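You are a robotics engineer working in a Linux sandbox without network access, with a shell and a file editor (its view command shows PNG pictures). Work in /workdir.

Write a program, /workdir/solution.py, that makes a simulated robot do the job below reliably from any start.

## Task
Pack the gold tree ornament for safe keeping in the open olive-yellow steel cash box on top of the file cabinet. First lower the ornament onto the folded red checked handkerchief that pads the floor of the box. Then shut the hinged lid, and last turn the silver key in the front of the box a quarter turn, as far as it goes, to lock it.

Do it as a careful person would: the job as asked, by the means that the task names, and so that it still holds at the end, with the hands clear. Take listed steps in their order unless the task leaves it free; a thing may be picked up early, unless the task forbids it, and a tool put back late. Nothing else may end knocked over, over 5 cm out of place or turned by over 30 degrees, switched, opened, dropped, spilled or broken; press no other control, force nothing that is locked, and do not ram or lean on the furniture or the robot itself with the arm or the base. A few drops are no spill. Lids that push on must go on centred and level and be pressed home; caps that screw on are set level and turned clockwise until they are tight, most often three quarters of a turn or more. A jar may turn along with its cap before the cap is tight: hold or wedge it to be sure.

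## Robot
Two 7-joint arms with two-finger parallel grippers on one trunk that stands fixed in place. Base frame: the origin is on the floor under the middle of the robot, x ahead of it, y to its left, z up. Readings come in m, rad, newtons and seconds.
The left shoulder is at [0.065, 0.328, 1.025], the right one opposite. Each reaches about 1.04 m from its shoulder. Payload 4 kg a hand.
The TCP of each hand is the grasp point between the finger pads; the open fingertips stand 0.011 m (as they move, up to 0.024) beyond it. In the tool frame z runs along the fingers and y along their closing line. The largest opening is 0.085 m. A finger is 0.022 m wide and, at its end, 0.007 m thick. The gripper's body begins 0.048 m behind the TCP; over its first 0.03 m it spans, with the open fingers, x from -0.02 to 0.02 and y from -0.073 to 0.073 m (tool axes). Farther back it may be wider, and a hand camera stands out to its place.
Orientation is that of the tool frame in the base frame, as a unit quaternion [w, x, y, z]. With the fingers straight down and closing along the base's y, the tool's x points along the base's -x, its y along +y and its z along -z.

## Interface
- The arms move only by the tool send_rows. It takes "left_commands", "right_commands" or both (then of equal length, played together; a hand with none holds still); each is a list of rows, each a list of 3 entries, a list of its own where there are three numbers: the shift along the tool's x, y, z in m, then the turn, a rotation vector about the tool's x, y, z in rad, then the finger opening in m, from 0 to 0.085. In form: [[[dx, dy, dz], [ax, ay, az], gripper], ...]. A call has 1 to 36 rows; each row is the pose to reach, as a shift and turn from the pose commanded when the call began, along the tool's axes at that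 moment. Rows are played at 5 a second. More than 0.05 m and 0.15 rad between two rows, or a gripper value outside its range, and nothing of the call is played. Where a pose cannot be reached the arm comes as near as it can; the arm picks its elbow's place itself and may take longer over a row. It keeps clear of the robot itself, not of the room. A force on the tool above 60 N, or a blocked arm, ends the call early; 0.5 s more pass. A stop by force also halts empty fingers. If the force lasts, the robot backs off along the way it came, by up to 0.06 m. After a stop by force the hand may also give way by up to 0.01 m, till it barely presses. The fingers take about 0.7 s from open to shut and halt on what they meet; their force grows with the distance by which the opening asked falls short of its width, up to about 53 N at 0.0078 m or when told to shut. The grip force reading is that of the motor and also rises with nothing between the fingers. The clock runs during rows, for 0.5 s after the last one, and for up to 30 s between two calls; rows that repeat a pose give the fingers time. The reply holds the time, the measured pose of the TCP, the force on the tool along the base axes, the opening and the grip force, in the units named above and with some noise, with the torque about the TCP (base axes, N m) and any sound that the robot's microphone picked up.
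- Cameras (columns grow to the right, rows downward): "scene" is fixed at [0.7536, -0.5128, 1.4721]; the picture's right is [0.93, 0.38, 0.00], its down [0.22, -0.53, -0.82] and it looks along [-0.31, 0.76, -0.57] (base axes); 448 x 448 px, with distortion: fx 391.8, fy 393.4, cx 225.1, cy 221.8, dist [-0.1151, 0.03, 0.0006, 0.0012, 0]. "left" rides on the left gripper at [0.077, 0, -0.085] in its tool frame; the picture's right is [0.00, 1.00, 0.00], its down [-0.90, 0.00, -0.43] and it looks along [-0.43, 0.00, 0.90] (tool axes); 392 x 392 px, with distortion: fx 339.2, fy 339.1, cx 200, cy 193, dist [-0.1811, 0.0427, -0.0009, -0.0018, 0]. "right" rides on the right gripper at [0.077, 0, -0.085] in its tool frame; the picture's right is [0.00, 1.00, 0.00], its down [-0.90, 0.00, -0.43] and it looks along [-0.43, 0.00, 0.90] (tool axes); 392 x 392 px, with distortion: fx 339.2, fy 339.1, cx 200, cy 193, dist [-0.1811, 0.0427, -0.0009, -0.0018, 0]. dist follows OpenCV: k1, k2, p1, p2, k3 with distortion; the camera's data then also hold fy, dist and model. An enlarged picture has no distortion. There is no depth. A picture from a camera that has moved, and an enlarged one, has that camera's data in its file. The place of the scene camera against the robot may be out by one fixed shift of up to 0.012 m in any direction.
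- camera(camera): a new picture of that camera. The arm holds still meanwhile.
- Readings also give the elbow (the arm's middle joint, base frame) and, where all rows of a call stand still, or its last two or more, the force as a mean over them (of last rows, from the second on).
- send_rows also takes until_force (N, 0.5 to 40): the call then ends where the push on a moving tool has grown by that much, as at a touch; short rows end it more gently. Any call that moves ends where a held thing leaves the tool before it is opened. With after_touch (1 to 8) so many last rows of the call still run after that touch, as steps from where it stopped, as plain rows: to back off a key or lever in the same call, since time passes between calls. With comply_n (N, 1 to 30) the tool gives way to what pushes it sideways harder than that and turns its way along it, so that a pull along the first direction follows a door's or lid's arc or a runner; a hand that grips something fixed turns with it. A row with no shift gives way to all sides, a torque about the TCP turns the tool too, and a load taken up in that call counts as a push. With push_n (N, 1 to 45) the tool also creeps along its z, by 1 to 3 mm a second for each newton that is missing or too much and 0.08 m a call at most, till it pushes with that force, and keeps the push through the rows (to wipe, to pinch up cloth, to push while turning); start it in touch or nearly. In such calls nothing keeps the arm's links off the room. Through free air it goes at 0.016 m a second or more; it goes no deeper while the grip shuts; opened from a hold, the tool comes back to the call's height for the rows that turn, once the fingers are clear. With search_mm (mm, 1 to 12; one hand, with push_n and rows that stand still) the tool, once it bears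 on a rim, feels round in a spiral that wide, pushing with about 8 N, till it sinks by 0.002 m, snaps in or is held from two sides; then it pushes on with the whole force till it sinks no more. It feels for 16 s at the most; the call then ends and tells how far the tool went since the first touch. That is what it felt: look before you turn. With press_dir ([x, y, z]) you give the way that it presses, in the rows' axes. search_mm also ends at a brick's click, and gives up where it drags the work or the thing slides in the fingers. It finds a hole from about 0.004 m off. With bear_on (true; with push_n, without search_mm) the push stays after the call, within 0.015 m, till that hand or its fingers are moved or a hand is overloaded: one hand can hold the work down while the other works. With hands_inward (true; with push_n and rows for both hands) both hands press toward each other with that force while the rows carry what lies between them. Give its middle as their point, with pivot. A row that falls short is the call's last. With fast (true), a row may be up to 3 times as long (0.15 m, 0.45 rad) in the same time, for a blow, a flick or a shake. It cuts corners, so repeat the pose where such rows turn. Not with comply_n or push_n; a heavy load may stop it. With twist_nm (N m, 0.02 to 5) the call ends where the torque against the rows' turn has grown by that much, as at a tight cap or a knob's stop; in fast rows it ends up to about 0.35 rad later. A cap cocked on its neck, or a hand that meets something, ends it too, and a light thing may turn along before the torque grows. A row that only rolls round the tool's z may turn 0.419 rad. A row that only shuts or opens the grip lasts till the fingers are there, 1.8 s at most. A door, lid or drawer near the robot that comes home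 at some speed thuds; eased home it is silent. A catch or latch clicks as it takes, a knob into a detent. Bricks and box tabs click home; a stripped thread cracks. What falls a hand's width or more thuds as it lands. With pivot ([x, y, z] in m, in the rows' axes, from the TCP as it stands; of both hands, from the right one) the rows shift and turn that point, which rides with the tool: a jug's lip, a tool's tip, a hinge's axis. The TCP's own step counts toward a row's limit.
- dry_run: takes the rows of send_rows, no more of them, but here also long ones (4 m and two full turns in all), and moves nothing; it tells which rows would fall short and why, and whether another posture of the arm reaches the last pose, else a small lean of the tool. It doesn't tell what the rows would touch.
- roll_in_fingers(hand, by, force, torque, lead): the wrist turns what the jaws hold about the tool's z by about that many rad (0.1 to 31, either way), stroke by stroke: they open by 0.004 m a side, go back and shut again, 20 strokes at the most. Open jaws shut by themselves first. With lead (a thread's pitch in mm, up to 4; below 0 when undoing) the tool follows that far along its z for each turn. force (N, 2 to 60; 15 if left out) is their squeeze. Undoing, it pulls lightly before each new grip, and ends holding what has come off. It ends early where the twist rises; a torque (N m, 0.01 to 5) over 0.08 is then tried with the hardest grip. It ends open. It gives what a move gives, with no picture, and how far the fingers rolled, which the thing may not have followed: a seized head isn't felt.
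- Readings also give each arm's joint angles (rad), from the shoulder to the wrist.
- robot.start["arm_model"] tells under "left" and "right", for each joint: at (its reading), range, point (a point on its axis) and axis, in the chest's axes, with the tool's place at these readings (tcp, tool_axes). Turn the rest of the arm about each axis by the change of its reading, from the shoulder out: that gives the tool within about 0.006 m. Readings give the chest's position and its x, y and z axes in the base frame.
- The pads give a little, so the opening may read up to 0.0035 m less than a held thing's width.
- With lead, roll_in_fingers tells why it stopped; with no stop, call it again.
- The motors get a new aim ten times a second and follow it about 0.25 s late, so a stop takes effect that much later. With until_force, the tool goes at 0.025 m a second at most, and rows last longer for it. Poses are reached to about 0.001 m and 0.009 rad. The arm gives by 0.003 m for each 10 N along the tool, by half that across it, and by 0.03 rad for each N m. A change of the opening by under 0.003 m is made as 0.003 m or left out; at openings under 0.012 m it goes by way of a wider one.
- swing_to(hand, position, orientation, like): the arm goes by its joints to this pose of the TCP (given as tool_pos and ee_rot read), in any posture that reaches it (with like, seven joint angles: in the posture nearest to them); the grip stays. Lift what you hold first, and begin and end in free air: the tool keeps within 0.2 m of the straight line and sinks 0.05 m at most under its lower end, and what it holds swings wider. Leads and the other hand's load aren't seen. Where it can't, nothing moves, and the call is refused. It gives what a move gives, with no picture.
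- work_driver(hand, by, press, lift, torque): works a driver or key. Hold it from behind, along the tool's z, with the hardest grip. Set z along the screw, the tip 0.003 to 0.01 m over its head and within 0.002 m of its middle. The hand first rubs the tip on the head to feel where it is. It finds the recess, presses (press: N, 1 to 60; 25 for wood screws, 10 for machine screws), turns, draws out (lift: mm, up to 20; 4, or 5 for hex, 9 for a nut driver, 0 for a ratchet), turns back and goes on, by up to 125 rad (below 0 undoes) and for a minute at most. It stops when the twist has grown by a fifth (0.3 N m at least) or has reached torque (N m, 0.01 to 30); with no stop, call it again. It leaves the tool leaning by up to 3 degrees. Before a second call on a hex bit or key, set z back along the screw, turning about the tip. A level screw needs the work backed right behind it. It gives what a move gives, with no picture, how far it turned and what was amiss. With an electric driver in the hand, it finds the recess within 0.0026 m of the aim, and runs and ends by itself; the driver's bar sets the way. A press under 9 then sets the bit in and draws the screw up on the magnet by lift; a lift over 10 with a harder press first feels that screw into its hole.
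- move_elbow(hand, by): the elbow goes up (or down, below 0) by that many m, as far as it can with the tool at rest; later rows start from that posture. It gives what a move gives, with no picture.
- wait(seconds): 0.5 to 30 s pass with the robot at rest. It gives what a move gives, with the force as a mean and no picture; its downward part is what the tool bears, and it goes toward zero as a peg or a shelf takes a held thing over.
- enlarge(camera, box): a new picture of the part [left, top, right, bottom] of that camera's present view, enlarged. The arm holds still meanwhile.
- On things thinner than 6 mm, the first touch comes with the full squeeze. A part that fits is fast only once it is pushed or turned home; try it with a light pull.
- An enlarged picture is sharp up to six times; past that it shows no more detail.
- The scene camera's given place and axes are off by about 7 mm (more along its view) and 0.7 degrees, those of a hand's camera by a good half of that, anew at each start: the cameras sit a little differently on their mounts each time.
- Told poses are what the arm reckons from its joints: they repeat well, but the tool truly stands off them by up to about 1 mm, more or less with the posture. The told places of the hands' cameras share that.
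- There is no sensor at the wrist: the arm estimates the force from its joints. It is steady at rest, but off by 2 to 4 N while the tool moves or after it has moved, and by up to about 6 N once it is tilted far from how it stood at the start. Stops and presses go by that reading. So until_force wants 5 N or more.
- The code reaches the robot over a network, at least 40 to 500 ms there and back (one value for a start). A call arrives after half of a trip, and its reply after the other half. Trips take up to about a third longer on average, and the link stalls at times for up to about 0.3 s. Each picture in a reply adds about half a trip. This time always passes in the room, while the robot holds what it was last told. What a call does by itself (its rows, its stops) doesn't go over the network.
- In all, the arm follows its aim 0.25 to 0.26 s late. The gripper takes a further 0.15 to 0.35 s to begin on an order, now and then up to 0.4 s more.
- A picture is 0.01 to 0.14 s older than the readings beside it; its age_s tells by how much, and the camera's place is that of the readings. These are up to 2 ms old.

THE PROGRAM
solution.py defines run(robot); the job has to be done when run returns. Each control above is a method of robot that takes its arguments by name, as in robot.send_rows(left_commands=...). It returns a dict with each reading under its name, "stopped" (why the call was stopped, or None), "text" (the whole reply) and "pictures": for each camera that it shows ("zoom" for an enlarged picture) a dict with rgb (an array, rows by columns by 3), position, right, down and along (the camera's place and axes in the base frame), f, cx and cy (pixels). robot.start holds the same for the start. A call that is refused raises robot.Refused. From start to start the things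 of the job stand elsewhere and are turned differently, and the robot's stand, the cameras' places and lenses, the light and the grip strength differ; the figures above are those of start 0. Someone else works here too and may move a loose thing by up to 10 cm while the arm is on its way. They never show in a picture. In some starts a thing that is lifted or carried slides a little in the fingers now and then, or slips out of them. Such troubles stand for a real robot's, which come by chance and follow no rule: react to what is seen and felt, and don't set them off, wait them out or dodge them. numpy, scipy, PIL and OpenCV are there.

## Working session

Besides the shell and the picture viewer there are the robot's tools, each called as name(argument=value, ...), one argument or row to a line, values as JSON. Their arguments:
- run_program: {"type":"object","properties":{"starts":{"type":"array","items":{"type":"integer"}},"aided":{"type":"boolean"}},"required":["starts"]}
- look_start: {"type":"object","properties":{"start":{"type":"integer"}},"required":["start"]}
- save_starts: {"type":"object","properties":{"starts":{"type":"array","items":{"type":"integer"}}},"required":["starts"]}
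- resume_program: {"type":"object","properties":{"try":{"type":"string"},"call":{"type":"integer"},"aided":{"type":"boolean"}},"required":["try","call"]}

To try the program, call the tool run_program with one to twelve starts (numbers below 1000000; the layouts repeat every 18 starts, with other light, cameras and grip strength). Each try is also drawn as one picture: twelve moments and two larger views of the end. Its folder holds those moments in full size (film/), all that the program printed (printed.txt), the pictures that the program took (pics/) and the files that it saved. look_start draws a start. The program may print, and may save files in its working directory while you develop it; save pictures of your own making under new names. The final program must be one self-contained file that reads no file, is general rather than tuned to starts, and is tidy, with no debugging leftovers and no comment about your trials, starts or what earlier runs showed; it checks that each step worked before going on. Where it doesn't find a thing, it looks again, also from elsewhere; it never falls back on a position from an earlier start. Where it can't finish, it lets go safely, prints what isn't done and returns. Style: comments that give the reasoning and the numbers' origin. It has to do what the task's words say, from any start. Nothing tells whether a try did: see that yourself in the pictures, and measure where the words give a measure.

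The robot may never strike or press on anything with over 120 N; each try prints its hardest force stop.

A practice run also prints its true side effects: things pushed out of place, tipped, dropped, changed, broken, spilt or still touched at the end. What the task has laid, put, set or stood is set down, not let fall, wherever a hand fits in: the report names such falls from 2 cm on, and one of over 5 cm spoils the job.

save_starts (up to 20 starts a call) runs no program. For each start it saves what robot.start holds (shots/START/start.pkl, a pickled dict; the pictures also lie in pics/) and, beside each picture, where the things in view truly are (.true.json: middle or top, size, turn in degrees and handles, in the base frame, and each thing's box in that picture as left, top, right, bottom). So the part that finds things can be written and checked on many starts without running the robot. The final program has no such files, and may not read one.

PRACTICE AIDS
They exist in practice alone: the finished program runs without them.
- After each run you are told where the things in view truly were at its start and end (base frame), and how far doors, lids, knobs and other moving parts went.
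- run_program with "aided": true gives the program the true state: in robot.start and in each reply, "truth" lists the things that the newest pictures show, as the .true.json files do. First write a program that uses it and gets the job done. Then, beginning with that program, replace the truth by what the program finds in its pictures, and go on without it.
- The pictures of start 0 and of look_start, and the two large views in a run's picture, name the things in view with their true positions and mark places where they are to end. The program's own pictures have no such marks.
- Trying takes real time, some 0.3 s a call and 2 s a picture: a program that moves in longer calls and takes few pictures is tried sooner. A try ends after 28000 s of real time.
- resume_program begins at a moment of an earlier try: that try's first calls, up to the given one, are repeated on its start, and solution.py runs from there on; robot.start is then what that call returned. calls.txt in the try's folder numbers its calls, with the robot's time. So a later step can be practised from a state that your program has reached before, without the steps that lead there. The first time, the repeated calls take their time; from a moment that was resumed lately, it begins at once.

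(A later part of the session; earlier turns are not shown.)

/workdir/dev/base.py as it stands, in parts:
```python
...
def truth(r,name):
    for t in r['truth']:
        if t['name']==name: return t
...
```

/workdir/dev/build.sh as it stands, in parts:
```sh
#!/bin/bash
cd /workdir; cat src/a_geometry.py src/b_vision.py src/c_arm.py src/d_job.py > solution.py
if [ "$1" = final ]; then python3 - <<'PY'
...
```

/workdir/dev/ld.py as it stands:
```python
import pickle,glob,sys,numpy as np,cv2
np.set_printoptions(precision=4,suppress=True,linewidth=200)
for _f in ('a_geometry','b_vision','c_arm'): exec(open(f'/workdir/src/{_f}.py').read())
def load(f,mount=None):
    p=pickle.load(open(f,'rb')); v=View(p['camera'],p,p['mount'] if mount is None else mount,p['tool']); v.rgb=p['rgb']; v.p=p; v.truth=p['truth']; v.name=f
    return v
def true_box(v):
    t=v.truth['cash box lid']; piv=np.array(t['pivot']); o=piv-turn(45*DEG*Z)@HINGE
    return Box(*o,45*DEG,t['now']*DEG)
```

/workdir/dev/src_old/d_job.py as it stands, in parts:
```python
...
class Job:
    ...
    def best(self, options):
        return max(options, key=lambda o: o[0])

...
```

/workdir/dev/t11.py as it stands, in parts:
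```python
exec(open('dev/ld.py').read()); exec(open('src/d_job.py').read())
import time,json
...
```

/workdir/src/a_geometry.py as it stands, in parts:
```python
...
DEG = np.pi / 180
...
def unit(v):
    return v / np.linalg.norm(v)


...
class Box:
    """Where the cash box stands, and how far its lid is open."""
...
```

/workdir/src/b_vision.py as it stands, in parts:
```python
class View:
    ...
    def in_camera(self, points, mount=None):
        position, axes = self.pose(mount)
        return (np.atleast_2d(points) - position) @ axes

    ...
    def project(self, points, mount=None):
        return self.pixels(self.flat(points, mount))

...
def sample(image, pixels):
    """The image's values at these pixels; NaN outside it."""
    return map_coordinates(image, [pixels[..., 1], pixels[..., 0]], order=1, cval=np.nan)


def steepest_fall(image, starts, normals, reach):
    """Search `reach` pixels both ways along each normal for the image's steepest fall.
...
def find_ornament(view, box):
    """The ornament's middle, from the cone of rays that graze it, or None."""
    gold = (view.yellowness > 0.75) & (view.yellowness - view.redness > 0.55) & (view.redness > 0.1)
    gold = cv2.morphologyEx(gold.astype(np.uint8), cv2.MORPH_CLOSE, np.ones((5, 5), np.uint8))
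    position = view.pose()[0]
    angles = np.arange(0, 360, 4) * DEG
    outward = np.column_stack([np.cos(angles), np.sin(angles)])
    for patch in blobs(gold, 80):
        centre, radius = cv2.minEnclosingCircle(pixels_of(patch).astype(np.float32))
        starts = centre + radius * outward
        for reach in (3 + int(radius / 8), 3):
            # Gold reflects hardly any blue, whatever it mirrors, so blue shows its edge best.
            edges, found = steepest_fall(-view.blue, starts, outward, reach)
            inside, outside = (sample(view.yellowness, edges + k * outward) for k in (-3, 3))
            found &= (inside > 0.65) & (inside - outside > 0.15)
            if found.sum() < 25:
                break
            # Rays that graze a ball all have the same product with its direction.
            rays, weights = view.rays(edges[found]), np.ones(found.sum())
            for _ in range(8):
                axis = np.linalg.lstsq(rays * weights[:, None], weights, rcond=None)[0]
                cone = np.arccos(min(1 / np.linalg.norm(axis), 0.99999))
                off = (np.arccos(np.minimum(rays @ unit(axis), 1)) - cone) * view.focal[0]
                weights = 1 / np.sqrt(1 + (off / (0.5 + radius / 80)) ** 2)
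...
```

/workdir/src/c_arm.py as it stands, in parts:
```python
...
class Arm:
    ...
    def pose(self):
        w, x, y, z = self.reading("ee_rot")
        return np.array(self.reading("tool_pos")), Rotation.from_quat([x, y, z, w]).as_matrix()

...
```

```bash
cd /workdir; grep -v "^   send_\|^   swing" runs/010_start2/log.txt | cut -c1-200 | head -70; echo ------; grep -v "^   send_\|^   swing" runs/010_start10/log.txt | cut -c1-200 | head -70
```

```text
   pic 00_scene
   pic 01_right
   pic 02_left
start (0.920 0.808 0.636) 0.002 ERR hinge [0.6, -0.5, 4.2] yaw 0.23 lid 0.54
   pic 03_scene
      TRUE ball [0.684,0.048,0.77] tilt 0 hinge [0.521,0.182,0.803] [-0.71,0.71] lid 105.0 key 90.0
   pic 04_left
   pic 05_left
   pic 06_left
   pic 07_scene
shares (0.637 0.731 0.710 0.813) 0.000
survey [0.0039 -0.0013 0.0114 -0.0005 0.0053 0.0010] ERR hinge [-0.2, 1.5, 1.3] yaw 0.11 lid -0.33
   pic 08_left
   pic 09_left
ball [0.6830 0.0489 0.7648] ERR [-1.0, 0.9, -5.2]
ball [0.6828 0.0488 0.7713] ERR [-1.2, 0.8, 1.3]
   pic 10_scene
shares (0.522 0.574 0.815) 0.000
refit ERR hinge [0.2, 2.1, 1.3] yaw 0.05 lid 0.44
tray tray [0.6831 0.0488] 45
ball [0.6832 0.0490 0.7701] ERR [-0.8, 1.0, 0.1]
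plans 5 (1.000 (0 0 0 2 -25 -29)) (1.000 (0 0 0 2 -40 -44))
   pic 11_left
ball [0.6800 0.0495 0.7663] ERR [-4.0, 1.5, -3.7]
      TRUE ball [0.644,0.009,0.77] tilt 0 hinge [0.521,0.182,0.803] [-0.71,0.71] lid 105.0 key 90.0
   pic 12_left
ball None
TROUBLE the ornament has moved
   pic 13_scene
   pic 14_left
   pic 15_left
ball [0.6427 0.0110 0.7698] ERR [-1.3, 2.0, -0.2]
ball [0.6433 0.0104 0.7706] ERR [-0.7, 1.4, 0.6]
   pic 16_scene
shares (0.932 0.575 0.901) 0.000
refit ERR hinge [-0.7, 1.6, 1.1] yaw -0.20 lid -0.24
tray tray [0.6829 0.0487] 45
ball [0.6431 0.0107 0.7703] ERR [-0.9, 1.7, 0.3]
plans 5 (1.000 (0 0 0 2 31 16)) (1.000 (0 0 0 2 -119 -119))
   pic 17_left
ball [0.6400 0.0074 0.7657] ERR [-4.0, -1.6, -4.3]
   pic 18_left
ball None
TROUBLE the ornament has moved
   pic 19_scene
   pic 20_left
   pic 21_left
ball [0.6427 0.0109 0.7699] ERR [-1.3, 1.9, -0.1]
ball [0.6427 0.0103 0.7716] ERR [-1.3, 1.3, 1.6]
   pic 22_scene
shares (0.931 0.642 0.915) 0.000
refit ERR hinge [-0.9, 1.4, 1.0] yaw -0.18 lid -0.26
tray tray [0.6830 0.0485] 45
ball [0.6428 0.0107 0.7708] ERR [-1.2, 1.7, 0.8]
plans 5 (1.000 (0 0 0 2 31 16)) (1.000 (0 0 0 2 -119 -119))
   pic 23_left
ball None
TROUBLE the ornament has moved
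   pic 24_scene
   pic 25_left
   pic 26_left
ball [0.6427 0.0110 0.7701] ERR [-1.3, 2.0, 0.1]
ball [0.6427 0.0103 0.7714] ERR [-1.3, 1.3, 1.4]
   pic 27_scene
shares (0.932 0.598 0.972) 0.000
refit ERR hinge [-1.0, 1.4, 0.8] yaw -0.18 lid -0.27
tray tray [0.6830 0.0486] 45
ball [0.6429 0.0107 0.7706] ERR [-1.1, 1.7, 0.6]
plans 5 (1.000 (0 0 0 2 31 16)) (1.000 (0 0 0 2 -119 -119))
   pic 28_left
------
   pic 00_scene
   pic 01_right
   pic 02_left
start (0.963 0.918 0.974) 0.000 ERR hinge [3.4, 0.3, -4.2] yaw 0.01 lid 0.61
   pic 03_scene
      TRUE ball [0.893,0.115,0.77] tilt 0 hinge [0.73,0.25,0.803] [-0.71,0.71] lid 105.0 key 90.0
   pic 04_left
   pic 05_left
   pic 06_left
   pic 07_scene
shares (0.645 0.894 0.856 1.103) 0.000
survey [0.0007 -0.0017 -0.0014 0.0007 0.0065 -0.0075] ERR hinge [0.7, 1.0, -0.5] yaw 0.10 lid -0.06
   pic 08_left
   pic 09_left
ball [0.8914 0.1154 0.7726] ERR [-1.6, 0.4, 2.6]
ball [0.8915 0.1151 0.7709] ERR [-1.5, 0.1, 0.9]
   pic 10_scene
shares (0.684 0.585 0.931) 0.000
refit ERR hinge [-0.1, 1.4, -0.7] yaw -0.46 lid 1.03
tray tray [0.8922 0.1154] 45
ball [0.8917 0.1153 0.7709] ERR [-1.3, 0.3, 0.9]
plans 3 (0.954 (40 30 -5 12 15 -44)) (0.882 (30 30 -5 12 0 -14))
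   pic 11_left
ball [0.8919 0.1152 0.7703] ERR [-1.1, 0.2, 0.3]
      TRUE ball [0.863,0.117,0.77] tilt 0 hinge [0.73,0.25,0.803] [-0.71,0.71] lid 105.0 key 90.0
   pic 12_left
ball None
TROUBLE the ornament has moved
   pic 13_scene
   pic 14_left
   pic 15_left
ball [0.8603 0.1179 0.7739] ERR [-2.7, 0.9, 3.9]
ball [0.8605 0.1170 0.7718] ERR [-2.5, 0.0, 1.8]
   pic 16_scene
shares (0.886 0.050 1.023) 0.000
refit ERR hinge [0.5, -0.2, -0.6] yaw 0.15 lid -0.10
tray tray [0.8929 0.1161] 45
ball [0.8608 0.1175 0.7713] ERR [-2.2, 0.5, 1.3]
plans 4 (0.801 (20 45 0 7 0 1)) (0.846 (20 30 -5 12 -15 -14))
   pic 17_left
ball [0.8619 0.1173 0.7714] ERR [-1.1, 0.3, 1.4]
   pic 18_left
ball None
TROUBLE the ornament has moved
   pic 19_scene
   pic 20_left
   pic 21_left
ball [0.8601 0.1181 0.7741] ERR [-2.9, 1.1, 4.1]
ball [0.8604 0.1169 0.7724] ERR [-2.6, -0.1, 2.4]
   pic 22_scene
shares (0.877 0.074 1.000) 0.000
refit ERR hinge [0.3, -0.0, -0.5] yaw 0.13 lid -0.10
tray tray [0.8927 0.1163] 45
ball [0.8607 0.1175 0.7716] ERR [-2.3, 0.5, 1.6]
plans 4 (0.807 (20 45 0 7 0 1)) (0.852 (20 30 -5 12 -15 -14))
   pic 23_left
ball [0.8616 0.1172 0.7714] ERR [-1.4, 0.2, 1.4]
   pic 24_left
ball None
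TROUBLE the ornament has moved
   pic 25_scene
   pic 26_left
   pic 27_left
ball [0.8602 0.1181 0.7740] ERR [-2.8, 1.1, 4.0]
ball [0.8604 0.1167 0.7721] ERR [-2.6, -0.3, 2.1]
   pic 28_scene
shares (0.886 0.258 1.000) 0.000
refit ERR hinge [0.2, -0.1, -0.4] yaw 0.18 lid -0.22
tray tray [0.8928 0.1164] 45
ball [0.8609 0.1175 0.7711] ERR [-2.1, 0.5, 1.1]
```

```bash
cd /workdir; grep -n "key plans\|lid plans\|TROUBLE\|dry\|fresh\|home\|click" runs/010_start{5,7,13,3}/log.txt | cut -c1-330
```

```text
runs/010_start5/log.txt:90:lid plans (0.016 0.257 0.351 0.018)
runs/010_start5/log.txt:97:   send_ r t109 F [0.5, 0.0, 0.1] T [0.03, -0.05, 0.04] w 0.0500 23 q [0.9,0.5,0.0,2.1,0.1,0.2,-0.2] ez 1.40 heard: click stopped in row 9 (right hand): the force on the tool changed by as much as was asked; the commanded pose now l
runs/010_start5/log.txt:99:home [-0.0000 0.0016 0.0083]
runs/010_start5/log.txt:112:key plans (-1.201 -1.127 -1.198 -1.196 -2.500 -2.500 -2.500)
runs/010_start5/log.txt:113:TROUBLE the right arm has no clear way there
runs/010_start5/log.txt:134:key plans (-1.032 -1.103 -1.089 -1.119 -1.086 -0.886 -0.685)
runs/010_start5/log.txt:135:TROUBLE the left arm has no clear way there
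runs/010_start5/log.txt:156:key plans (-1.202 -1.125 -1.195 -1.181 -2.500 -2.500 -2.500)
runs/010_start5/log.txt:157:TROUBLE the right arm has no clear way there
runs/010_start5/log.txt:178:key plans (-1.027 -1.107 -1.092 -1.123 -1.089 -0.889 -0.688)
runs/010_start5/log.txt:179:TROUBLE the left arm has no clear way there
runs/010_start7/log.txt:91:lid plans (-1.000 -1.000 -1.000 -1.000)
runs/010_start7/log.txt:92:   dry right hand would fall short: row 1, 2, 3 (row 1: joint 4 at its end (1 is at the shoulder); short by 0.042 m and 0.0 rad; another posture of the arm r
runs/010_start7/log.txt:93:fresh posture
runs/010_start7/log.txt:96:   dry right hand would fall short: row 1, 2, 3 (row 1: joint 4 at its end (1 is at the shoulder); short by 0.068 m and 0.052 rad; another posture of the arm
runs/010_start7/log.txt:97:   dry right hand would fall short: row 1, 2, 3 (row 1: joint 4 at its end (1 is at the shoulder); short by 0.068 m and 0.052 rad; another posture of the arm
runs/010_start7/log.txt:98:   dry right hand would fall short: row 1, 2, 3, 4, 5 (row 1: joint 4 at its end (1 is at the shoulder); short by 0.147 m and 0.052 rad; another posture of t
runs/010_start7/log.txt:99:   dry right hand would fall short: row 2 (row 2: joint 4 at its end (1 is at the shoulder); short by 0.026 m and 0.0 rad; another posture of the arm reaches
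runs/010_start7/log.txt:100:TROUBLE the right arm has no clear way there
runs/010_start7/log.txt:121:lid plans (0.578 0.562 0.563 0.532)
runs/010_start7/log.txt:127:   send_ l t153 F [1.8, 2.5, -2.7] T [0.31, -0.1, 0.36] w 0.0500 19 q [1.1,0.9,0.7,1.7,0.5,0.6,-1.9] ez 1.28 heard: click stopped in row 9 (left hand): the force on the tool changed by as much as was asked; the commanded pose now li
runs/010_start7/log.txt:129:home [0.0021 0.0011 0.0114]
runs/010_start7/log.txt:156:key plans (0.068 0.201 0.017 -0.070 -0.072 0.109 0.602)
runs/010_start7/log.txt:164:key plans (0.028 0.250 0.466 0.678 0.883 1 1)
runs/010_start7/log.txt:169:   send_ r t215 F [-2.0, 1.0, -0.7] T [0.72, 0.14, -0.49] w 0.0032 43 q [0.8,0.9,0.0,1.8,0.1,-0.4,-0.1] ez 1.27 heard: click
runs/010_start7/log.txt:174:clicks 1
runs/010_start13/log.txt:91:lid plans (-1.000 -1.000 -1.000 0.614)
runs/010_start13/log.txt:98:   send_ r t113 F [-1.2, 0.9, 2.3] T [-0.07, 0.46, -0.14] w 0.0500 20 q [0.5,0.8,-0.3,1.8,-0.1,-0.2,0.3] ez 1.32 heard: click stopped in row 9 (right hand): the force on the tool changed by as much as was asked; the commanded pose now l
runs/010_start13/log.txt:100:home [0.0011 0.0041 0.0154]
runs/010_start13/log.txt:114:key plans (0.081 -0.082 -0.147 -0.106 0.278 0.967 1)
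runs/010_start13/log.txt:122:key plans (0.044 0.269 0.492 0.711 0.921 1 1)
runs/010_start13/log.txt:127:   send_ r t150 F [4.4, -2.1, 2.8] T [0.14, 1.5, 0.02] w 0.0032 48 q [0.6,0.9,-0.1,2.0,0.1,-0.6,0.1] ez 1.29 heard: click
runs/010_start13/log.txt:132:clicks 1
runs/010_start3/log.txt:45:TROUBLE stopped in row 8 (left hand): the held thing left the tool
runs/010_start3/log.txt:121:lid plans (0.163 0.156 -1.000 0.603)
runs/010_start3/log.txt:127:   send_ r t139 F [2.9, 3.3, 1.0] T [0.05, 0.25, 0.41] w 0.0499 18 q [0.6,0.8,-0.2,1.9,-0.1,-0.3,0.2] ez 1.33 heard: click stopped in row 9 (right hand): the force on the tool changed by as much as was asked; the commanded pose now l
runs/010_start3/log.txt:129:home [0.0028 0.0014 0.0136]
runs/010_start3/log.txt:142:key plans (-0.174 -0.304 -0.331 -0.336 -0.178 0.410 1)
runs/010_start3/log.txt:150:key plans (0.056 0.285 0.510 0.731 0.942 1 1)
runs/010_start3/log.txt:155:   send_ r t175 F [-0.8, -2.5, 0.1] T [0.74, 0.06, -0.11] w 0.0031 39 q [0.7,0.9,-0.1,2.0,0.1,-0.6,0.1] ez 1.29 heard: click
runs/010_start3/log.txt:160:clicks 1
```

```bash
cd /workdir; cat > dev/show.py <<'EOF'
exec(open('dev/ld.py').read())
from PIL import Image
out,cols=sys.argv[1],int(sys.argv[2]); ims=[]
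for f in sys.argv[3:]:
    p=pickle.load(open(f,'rb')); im=cv2.resize(p['rgb'],(392,392)).copy(); cv2.putText(im,f[5:].replace('.pkl',''),(3,12),0,0.4,(255,0,255),1); ims.append(im)
while len(ims)%cols: ims.append(0*ims[0])
Image.fromarray(np.vstack([np.hstack(ims[i:i+cols]) for i in range(0,len(ims),cols)])).save(out)
EOF
python3 dev/show.py dev/m.png 3 runs/010_start2/{17,18,23}_left.pkl runs/010_start10/{12,17,18}_left.pkl
```

```text
(no output)
```

View /workdir/dev/m.png

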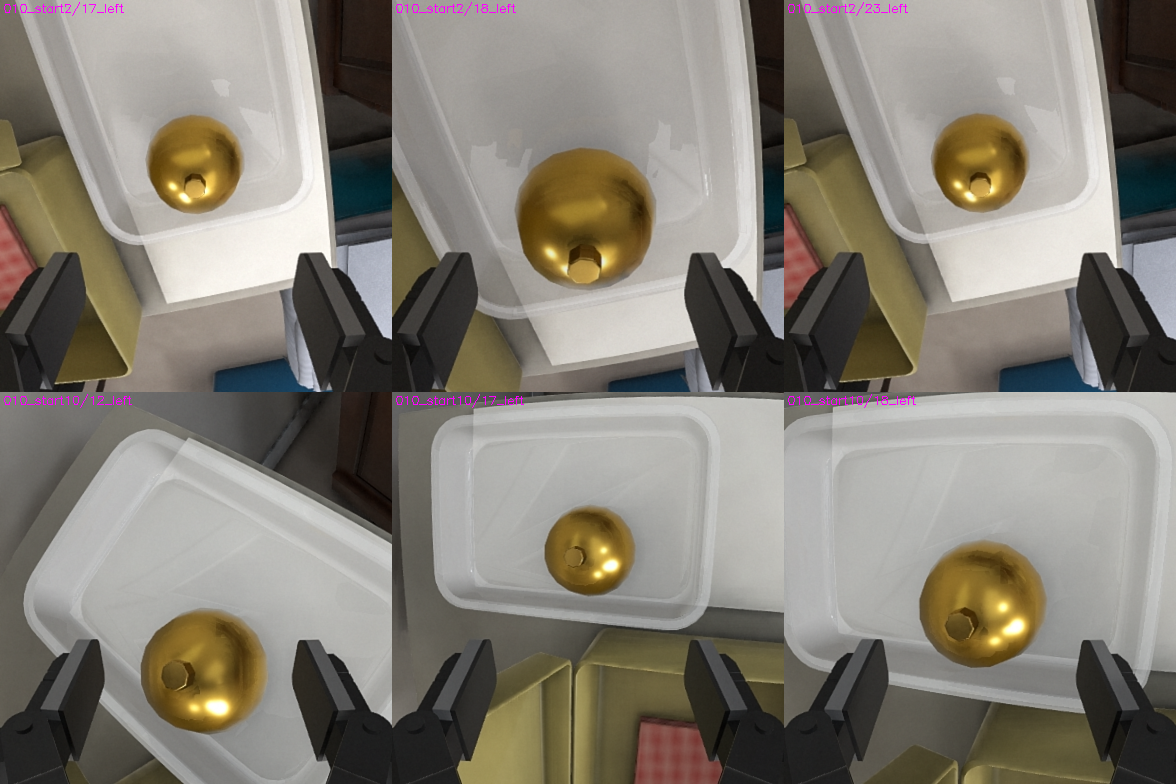

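```bash
cd /workdir; cat > dev/t15.py <<'EOF'
exec(open('dev/ld.py').read())
from PIL import Image
ims=[]
for f in sys.argv[1:]:
    v=load(f); box=Box(*v.p['box']); c=np.array(v.truth['tree ornament']['centre'])
    gold = (v.yellowness > 0.75) & (v.yellowness - v.redness > 0.55) & (v.redness > 0.1)
    im=v.rgb.copy(); im[gold]=im[gold]//2+np.array([0,0,127],np.uint8); ims.append(im)
    pc=v.project(c)[0]; r=v.focal[0]*0.029/np.linalg.norm(c-v.pose()[0])
    print(f,find_ornament(v,box),c,pc,r)
    for a in (0,90,180,270):
        d=np.array([np.cos(a*DEG),np.sin(a*DEG)]); P=pc+d*(r+np.arange(-14,9,2))[:,None]
        print(a,'yel',np.round(sample(v.yellowness,P),2),'\n   red',np.round(sample(v.redness,P),2),'\n   blue',np.round(sample(v.blue,P)))
Image.fromarray(np.hstack(ims)).save('dev/m.png')
EOF
python3 dev/t15.py runs/010_start2/18_left.pkl runs/010_start10/18_left.pkl runs/010_start2/23_left.pkl
```

```text
runs/010_start2/18_left.pkl None [0.644 0.009 0.77 ] [194.6428 215.6637] 67.72644656319765
0 yel [1.32 1.21 1.06 0.9  0.74 0.5  0.3  0.12 0.04 0.02 0.02 0.02] 
   red [0.41 0.38 0.35 0.31 0.26 0.21 0.14 0.06 0.02 0.02 0.01 0.02] 
   blue [ 11.  13.  18.  26.  37.  65.  99. 134. 167. 178. 179. 180.]
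90 yel [0.71 0.71 0.7  0.7  0.71 0.69 0.63 0.47 0.23 0.12 0.08 0.05] 
   red [0.21 0.21 0.21 0.21 0.21 0.21 0.2  0.18 0.12 0.07 0.05 0.04] 
   blue [ 75.  76.  77.  77.  76.  78.  83.  83. 102. 121. 139. 163.]
180 yel [1.61 1.6  1.61 1.7  1.67 1.51 0.99 0.49 0.21 0.07 0.02 0.02] 
   red [0.35 0.36 0.36 0.36 0.36 0.36 0.31 0.21 0.11 0.04 0.02 0.01] 
   blue [ 13.  13.  13.  11.  11.  13.  25.  52.  89. 134. 157. 158.]
270 yel [0.95 0.94 0.89 0.82 0.77 0.7  0.56 0.23 0.05 0.02 0.02 0.02] 
   red [0.26 0.26 0.26 0.26 0.25 0.25 0.22 0.11 0.03 0.01 0.01 0.01] 
   blue [ 39.  40.  42.  44.  47.  50.  57.  93. 125. 129. 131. 132.]
runs/010_start10/18_left.pkl None [0.863 0.117 0.77 ] [197.2574 210.3663] 60.45678142582259
0 yel [0.99 0.98 0.93 0.89 0.79 0.71 0.6  0.46 0.32 0.14 0.04 0.01] 
   red [ 0.27  0.27  0.26  0.25  0.23  0.22  0.21  0.18  0.14  0.07  0.01 -0.  ] 
   blue [ 37.  38.  42.  45.  54.  60.  66.  76.  91. 119. 144. 150.]
90 yel [1.02 1.06 1.05 1.03 1.17 1.18 1.04 0.87 0.63 0.18 0.03 0.02] 
   red [0.27 0.27 0.27 0.27 0.29 0.3  0.28 0.26 0.22 0.09 0.01 0.01] 
   blue [ 38.  35.  33.  32.  24.  21.  24.  29.  38.  86. 125. 127.]
180 yel [0.9  0.89 0.85 0.81 0.76 0.69 0.59 0.43 0.13 0.03 0.02 0.02] 
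   red [ 0.25  0.24  0.24  0.23  0.23  0.22  0.2   0.16  0.05  0.   -0.   -0.01] 
   blue [ 41.  40.  40.  40.  40.  41.  46.  55. 115. 166. 168. 170.]
270 yel [0.99 0.92 0.91 0.77 0.66 0.55 0.4  0.25 0.11 0.03 0.01 0.01] 
   red [ 0.3   0.27  0.26  0.23  0.22  0.19  0.16  0.11  0.05  0.   -0.   -0.  ] 
   blue [ 25.  31.  34.  48.  59.  69.  84. 104. 132. 158. 166. 169.]
runs/010_start2/23_left.pkl None [0.644 0.009 0.77 ] [197.0988 161.4133] 47.135794230509354
0 yel [1.05 1.09 1.08 1.01 0.92 0.62 0.31 0.11 0.04 0.02 0.03 0.03] 
   red [0.33 0.36 0.36 0.32 0.31 0.23 0.15 0.07 0.03 0.02 0.02 0.02] 
   blue [ 21.  17.  18.  22.  27.  51.  97. 136. 167. 175. 177. 178.]
90 yel [0.7  0.77 0.82 0.82 0.8  0.72 0.6  0.47 0.31 0.12 0.05 0.05] 
   red [0.21 0.21 0.22 0.23 0.24 0.24 0.22 0.19 0.14 0.07 0.04 0.04] 
   blue [ 87.  71.  61.  55.  51.  53.  62.  75.  97. 141. 163. 166.]
180 yel [1.42 1.45 1.48 1.52 1.51 1.43 0.95 0.46 0.18 0.05 0.02 0.02] 
   red [0.34 0.34 0.34 0.35 0.34 0.34 0.29 0.19 0.1  0.03 0.02 0.02] 
   blue [ 18.  16.  15.  15.  14.  15.  29.  64. 108. 163. 176. 177.]
270 yel [0.96 0.94 0.92 0.88 0.8  0.7  0.56 0.32 0.09 0.02 0.02 0.02] 
   red [0.26 0.26 0.26 0.25 0.25 0.24 0.22 0.16 0.06 0.03 0.02 0.03] 
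   blue [ 42.  42.  44.  47.  50.  55.  65.  87. 129. 144. 146. 147.]
```

View /workdir/dev/m.png

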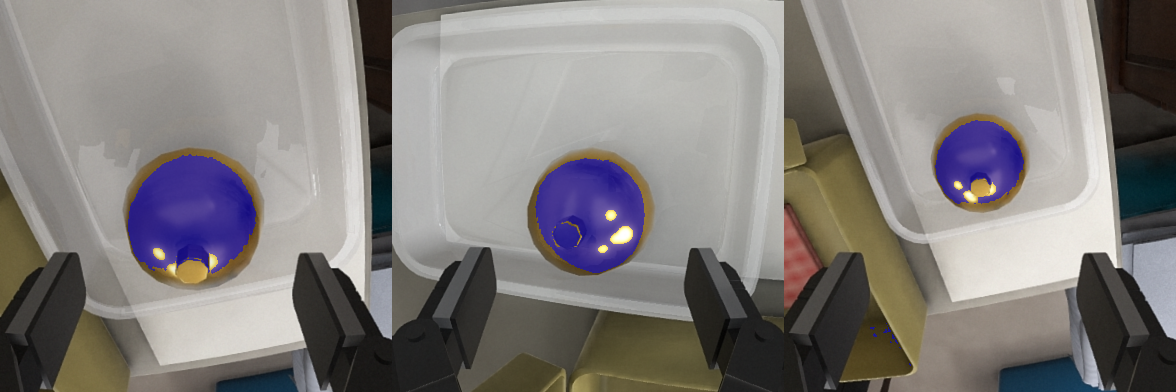

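```bash
cd /workdir; python3 - <<'EOF'
p='src/b_vision.py'; s=open(p).read()
old=s[s.index("        for reach in (3 + int(radius / 8), 3):"):s.index("            if found.sum() < 25:")]
new='''        for reach in (3 + int(radius / 6), 3):
            # Gold reflects hardly any blue, whatever it mirrors, so blue shows its edge best.
            # Only the outer fifth pales, where it mirrors a white ground at a grazing angle.
            edges, found = steepest_fall(-view.blue, starts, outward, reach)
            deep, inside, outside = (sample(view.yellowness, edges + k * outward)
                                     for k in (-2 - radius / 5, -3, 3))
            found &= (deep > 0.65) & (inside - outside > 0.15)
'''
s=s.replace(old,new); open(p,'w').write(s)
EOF
cat > dev/t16.py <<'EOF'
# ornament finder over all saved pictures with truth
exec(open('dev/ld.py').read())
from multiprocessing import Pool
def one(f):
    v=load(f)
    if 'tree ornament' not in v.truth or v.p['box'] is None or v.truth['cash box lid']['now']<60: return None
    c=np.array(v.truth['tree ornament']['centre']); box=Box(*v.p['box'])
    pc=v.project(c)[0]; d=np.linalg.norm(c-v.pose()[0]); n=v.rgb.shape[0]
    inview=v.in_camera(c)[0,2]>0 and 10<pc.min() and pc.max()<n-10
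    m=find_ornament(v,box); u=unit(c-v.pose()[0])
    if m is None: return f,v.camera,v.p['step'],inview,d,None,None
    e=m-c; return f,v.camera,v.p['step'],inview,d,e@u,np.linalg.norm(e-(e@u)*u)
fs=sorted(f for pat in sys.argv[1:] for f in glob.glob(f'runs/{pat}/*.pkl'))
with Pool() as P: R=[r for r in P.map(one,fs) if r]
for r in R:
    if (r[5] is None and r[3] and r[1]!='scene' and r[2] not in('find_box',)) or (r[5] is not None and (abs(r[5])>0.06*r[4] or r[6]>0.03*r[4])): print(r)
for lo,hi in ((0,.15),(.15,.2),(.2,.28),(.28,.4),(.4,.6),(.6,2)):
    S=[r for r in R if r[3] and lo<r[4]<=hi]; E=np.array([r[5:] for r in S if r[5] is not None])*1e3
    if len(E): print(lo,hi,len(S),len(E),'range %.1f +- %.1f  across %.1f max %.1f'%(E[:,0].mean(),E[:,0].std(),E[:,1].mean(),E[:,1].max()))
EOF
nproc; python3 dev/t16.py '009*' '010*' 2>&1 | tail -60
```

```text
2
('runs/010_start10/04_left.pkl', 'left', 'look_at', np.True_, np.float64(0.5652008303737021), None, None)
('runs/010_start13/17_scene.pkl', 'scene', 'pack', np.True_, np.float64(0.9264823433666618), np.float64(0.06813932318654176), np.float64(0.005243177773204093))
('runs/010_start2/04_left.pkl', 'left', 'look_at', np.True_, np.float64(0.5003698188418719), None, None)
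('runs/010_start3/04_left.pkl', 'left', 'look_at', np.True_, np.float64(0.5394892456347904), None, None)
('runs/010_start5/15_scene.pkl', 'scene', 'pack', np.True_, np.float64(0.778962145575673), np.float64(0.1731963699218481), np.float64(0.00798494384374664))
('runs/010_start5/16_left.pkl', 'left', 'pack', np.True_, np.float64(0.1225572649803452), np.float64(-0.023352475688567804), np.float64(0.006216353817258377))
('runs/010_start5/17_scene.pkl', 'scene', 'pack', np.True_, np.float64(0.9043640785014905), np.float64(0.10521309346436183), np.float64(0.004767621215023493))
('runs/010_start7/15_scene.pkl', 'scene', 'pack', np.True_, np.float64(0.8795205328919816), np.float64(0.12050959961623359), np.float64(0.0064330107023602675))
('runs/010_start7/17_scene.pkl', 'scene', 'pack', np.True_, np.float64(0.9429374481888847), np.float64(0.14770051289319583), np.float64(0.004640517080907332))
0 0.15 20 20 range -3.3 +- 5.3  across 1.1 max 6.2
0.15 0.2 16 16 range -3.7 +- 2.4  across 0.9 max 2.0
0.2 0.28 23 23 range -3.8 +- 2.5  across 1.0 max 2.4
0.28 0.4 52 52 range -3.0 +- 5.3  across 1.6 max 3.4
0.4 0.6 51 48 range 0.1 +- 10.1  across 2.6 max 6.3
0.6 2 89 88 range -8.4 +- 35.4  across 2.6 max 8.0
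```

```bash
cd /workdir; cat > dev/t17.py <<'EOF'
exec(open('dev/ld.py').read())
from PIL import Image
ims=[]
for f in sys.argv[1:]:
    v=load(f); box=Box(*v.p['box']); c=np.array(v.truth['tree ornament']['centre']); m=find_ornament(v,box)
    im=cv2.resize(v.rgb,(588,588),interpolation=cv2.INTER_CUBIC); k=588/v.rgb.shape[0]
    for q,col in ((c,(0,255,0)),(m,(255,0,255))):
        if q is None: continue
        u=unit(q-v.pose()[0]); a=unit(np.cross(u,X)); b=np.cross(u,a); d=np.linalg.norm(q-v.pose()[0]); s=0.029/d
        t=np.arange(0,360,10)*DEG; P=v.pose()[0]+u*np.sqrt(1-s*s)+s*(np.outer(np.cos(t),a)+np.outer(np.sin(t),b))
        for p in v.project(P): cv2.circle(im,tuple(np.int32((p+.5)*k)),1,col,-1)
    ims.append(im)
while len(ims)%2: ims.append(0*ims[0])
Image.fromarray(np.vstack([np.hstack(ims[i:i+2]) for i in range(0,len(ims),2)])).save('dev/m.png')
EOF
python3 dev/t17.py runs/010_start5/{13,16,18}_left.pkl runs/010_start7/16_left.pkl; grep -n -B3 -A22 "16_left" runs/010_start5/log.txt | cut -c1-200
```

```text
48-refit ERR hinge [0.5, 1.7, 1.1] yaw -0.40 lid -0.61
49-   send_ l t58 F [0.3, -0.9, 1.3] T [0.11, -0.01, -0.19] w 0.0615 36 q [0.5,0.6,0.0,1.8,-0.0,0.8,0.0] ez 1.38
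50-      TRUE ball [0.446,0.102,0.845] tilt 0 hinge [0.508,0.168,0.803] [-0.71,0.71] lid 105.0 key 90.0
51:   pic 16_left
52-   pic 17_scene
53-shares (0.968 0.817) 0.000
54-refit ERR hinge [1.6, 1.2, 0.7] yaw -0.07 lid -0.85
55-ball None
56-held [0.0000 0.0000 0.0020] [0.0000 0.0000 0.0020]
57-   send_ l t60 F [0.2, -2.1, 0.7] T [0.25, -0.05, -0.17] w 0.0615 36 q [0.5,0.6,0.0,1.8,-0.0,0.8,0.0] ez 1.38
58-      TRUE ball [0.445,0.104,0.845] tilt 0 hinge [0.508,0.168,0.803] [-0.71,0.71] lid 105.0 key 90.0
59-   send_ l t63 F [1.5, -1.2, 2.3] T [0.12, 0.26, 0.02] w 0.0615 36 q [0.5,0.7,0.0,1.8,-0.0,0.6,0.0] ez 1.35
60-      TRUE ball [0.444,0.103,0.784] tilt 0 hinge [0.508,0.168,0.803] [-0.71,0.71] lid 105.0 key 90.0
61-   send_ l t65 F [1.0, -0.9, 3.2] T [0.12, 0.22, -0.07] w 0.0615 36 q [0.5,0.7,0.0,1.8,-0.0,0.6,0.0] ez 1.35 stopped in row 7 (left hand): the force on the tool changed by as much as was asked; the
62-      TRUE ball [0.445,0.103,0.774] tilt 0 hinge [0.508,0.168,0.803] [-0.71,0.71] lid 105.0 key 90.0
63-lowered [-0.0001 -0.0003 0.0004]
64-   send_ l t67 F [1.1, -0.8, 2.6] T [0.12, 0.21, -0.06] w 0.0724 0 q [0.5,0.7,0.0,1.8,-0.0,0.6,0.0] ez 1.35
65-      TRUE ball [0.445,0.103,0.775] tilt 0 hinge [0.508,0.168,0.803] [-0.71,0.71] lid 105.0 key 90.0
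66-   send_ l t69 F [0.4, -0.9, -1.4] T [0.1, 0.04, -0.31] w 0.0724 0 q [0.5,0.6,0.0,1.8,-0.0,0.8,0.0] ez 1.38
67-   send_ l t71 F [1.4, -1.1, 2.3] T [0.15, 0.21, -0.11] w 0.0852 0 q [0.5,0.4,0.0,1.3,-0.0,1.3,0.0] ez 1.41
68-   pic 18_left
69-shares (0.908) 0.000
70-refit ERR hinge [0.6, 2.3, 0.6] yaw 0.25 lid -2.66
71-ball [0.4427 0.1038 0.7736] ERR [-2.3, 0.8, -1.4]
72-   send_ l t72 F [1.9, -2.1, 0.4] T [0.19, 0.28, 0.09] w 0.0852 0 q [0.5,0.4,0.0,1.2,-0.0,1.5,0.0] ez 1.41
73-   swing l t76 F [2.4, -0.9, 0.9] T [0.21, 0.32, -0.1] w 0.0852 0 q [-0.3,-0.2,0.0,1.6,-0.0,1.7,0.1] ez 1.44
```

View /workdir/dev/m.png

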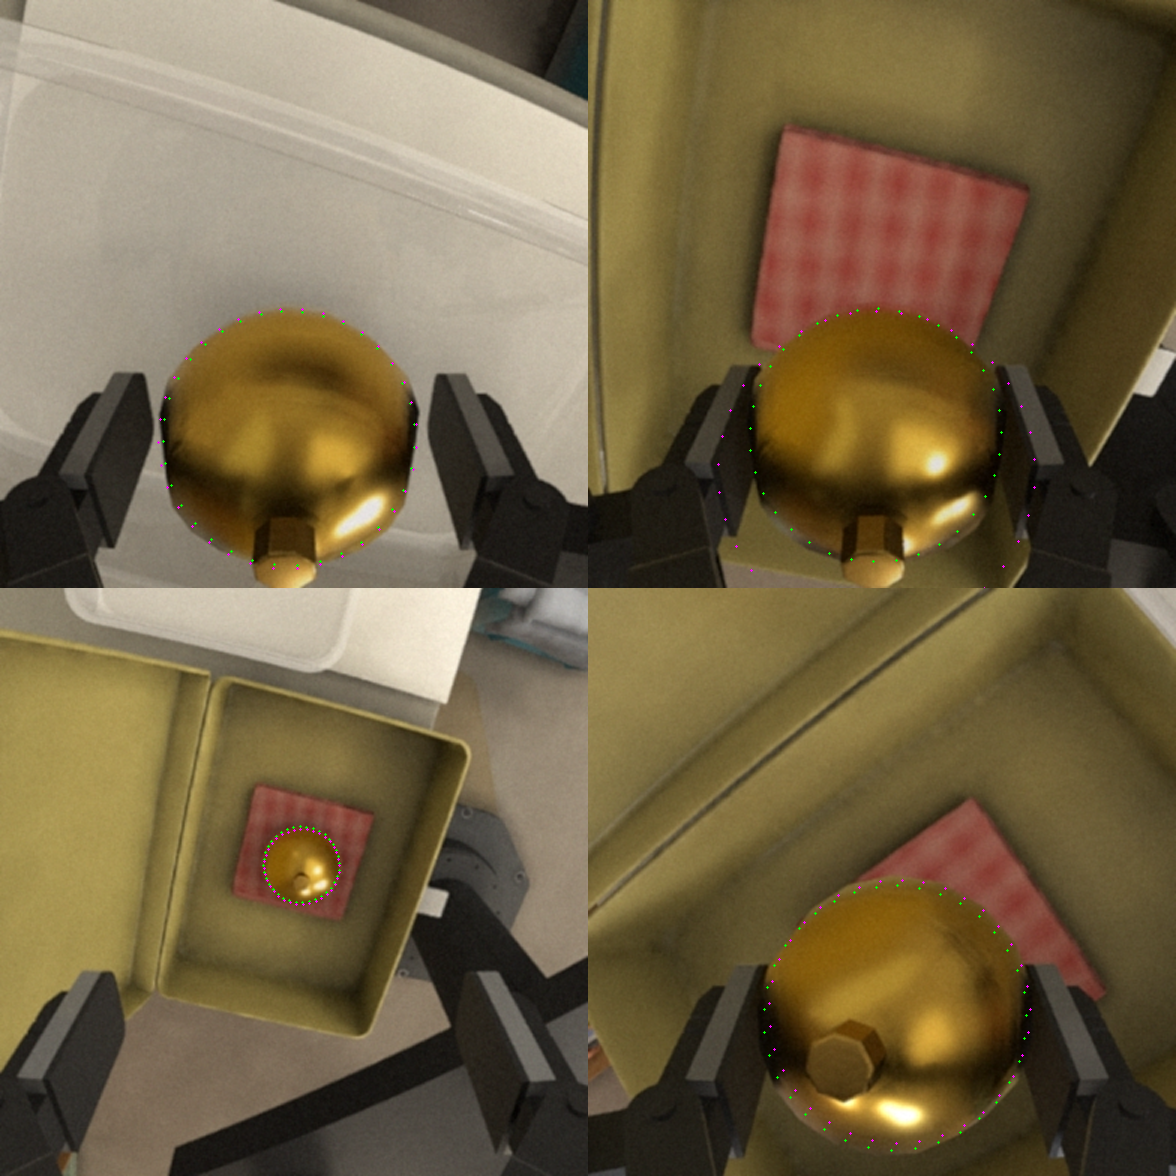

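```bash
cd /workdir; python3 dev/t15.py runs/010_start5/16_left.pkl runs/010_start5/18_left.pkl runs/010_start7/16_left.pkl | head -14; python3 - <<'EOF'
exec(open('dev/ld.py').read())
v=load('runs/010_start5/16_left.pkl')
for name,(x,y) in dict(floor=(200,50),floor_r=(320,200),wall=(370,250),below=(120,370),cloth=(200,150),ball=(150,260),ball2=(230,230),ball3=(190,280)).items():
    s=np.s_[y-4:y+5,x-4:x+5]; print(name,v.rgb[s].mean((0,1)).round(),'red %.2f yel %.2f'%(v.redness[s].mean(),v.yellowness[s].mean()))
EOF
```

```text
runs/010_start5/16_left.pkl [0.4548 0.0957 0.8666] [0.446 0.102 0.845] [191.693  287.4226] 80.2628877331552
0 yel [1.1  1.12 1.2  1.11 1.08 1.04 0.77 0.9  0.57 0.7  0.66 0.79] 
   red [0.42 0.4  0.42 0.41 0.4  0.4  0.34 0.42 0.37 0.27 0.34 0.33] 
   blue [24. 22. 19. 19. 18. 16. 18.  8.  8.  6. 10. 10.]
90 yel [1.54 1.48 1.58 1.59 1.5  1.38 1.08 0.98 0.95 0.8  0.85 0.81] 
   red [0.42 0.41 0.41 0.4  0.39 0.4  0.34 0.3  0.3  0.29 0.29 0.28] 
   blue [12. 13. 12. 12. 13. 15. 23. 27. 31. 45. 46. 51.]
180 yel [1.82 1.74 1.84 1.85 1.57 1.45 1.24 1.31 0.98 0.59 0.67 0.66] 
   red [0.36 0.36 0.36 0.36 0.35 0.34 0.32 0.34 0.35 0.32 0.19 0.24] 
   blue [16. 16. 13. 12. 16. 17. 17.  9.  5.  7. 10. 12.]
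270 yel [2.04 1.91 1.85 1.87 1.86 1.63 1.39 1.   0.66 0.37 0.24 0.19] 
   red [0.39 0.41 0.4  0.39 0.42 0.45 0.46 0.55 0.68 0.68 0.64 0.58] 
   blue [10. 11. 12. 12. 12. 14. 18. 26. 33. 47. 58. 68.]
runs/010_start5/18_left.pkl [0.4426 0.104  0.7727] [0.445 0.103 0.775] [200.5781 183.959 ] 25.20402428549637
floor [136. 117.  65.] red 0.14 yel 0.56
floor_r [47. 39. 18.] red 0.18 yel 0.69
wall [174. 162. 136.] red 0.07 yel 0.22
below [107.  92.  48.] red 0.14 yel 0.61
cloth [146.  70.  58.] red 0.70 yel 0.18
ball [138.  96.  12.] red 0.35 yel 1.85
ball2 [94. 63.  8.] red 0.39 yel 1.71
ball3 [139. 104.  33.] red 0.28 yel 1.07
```

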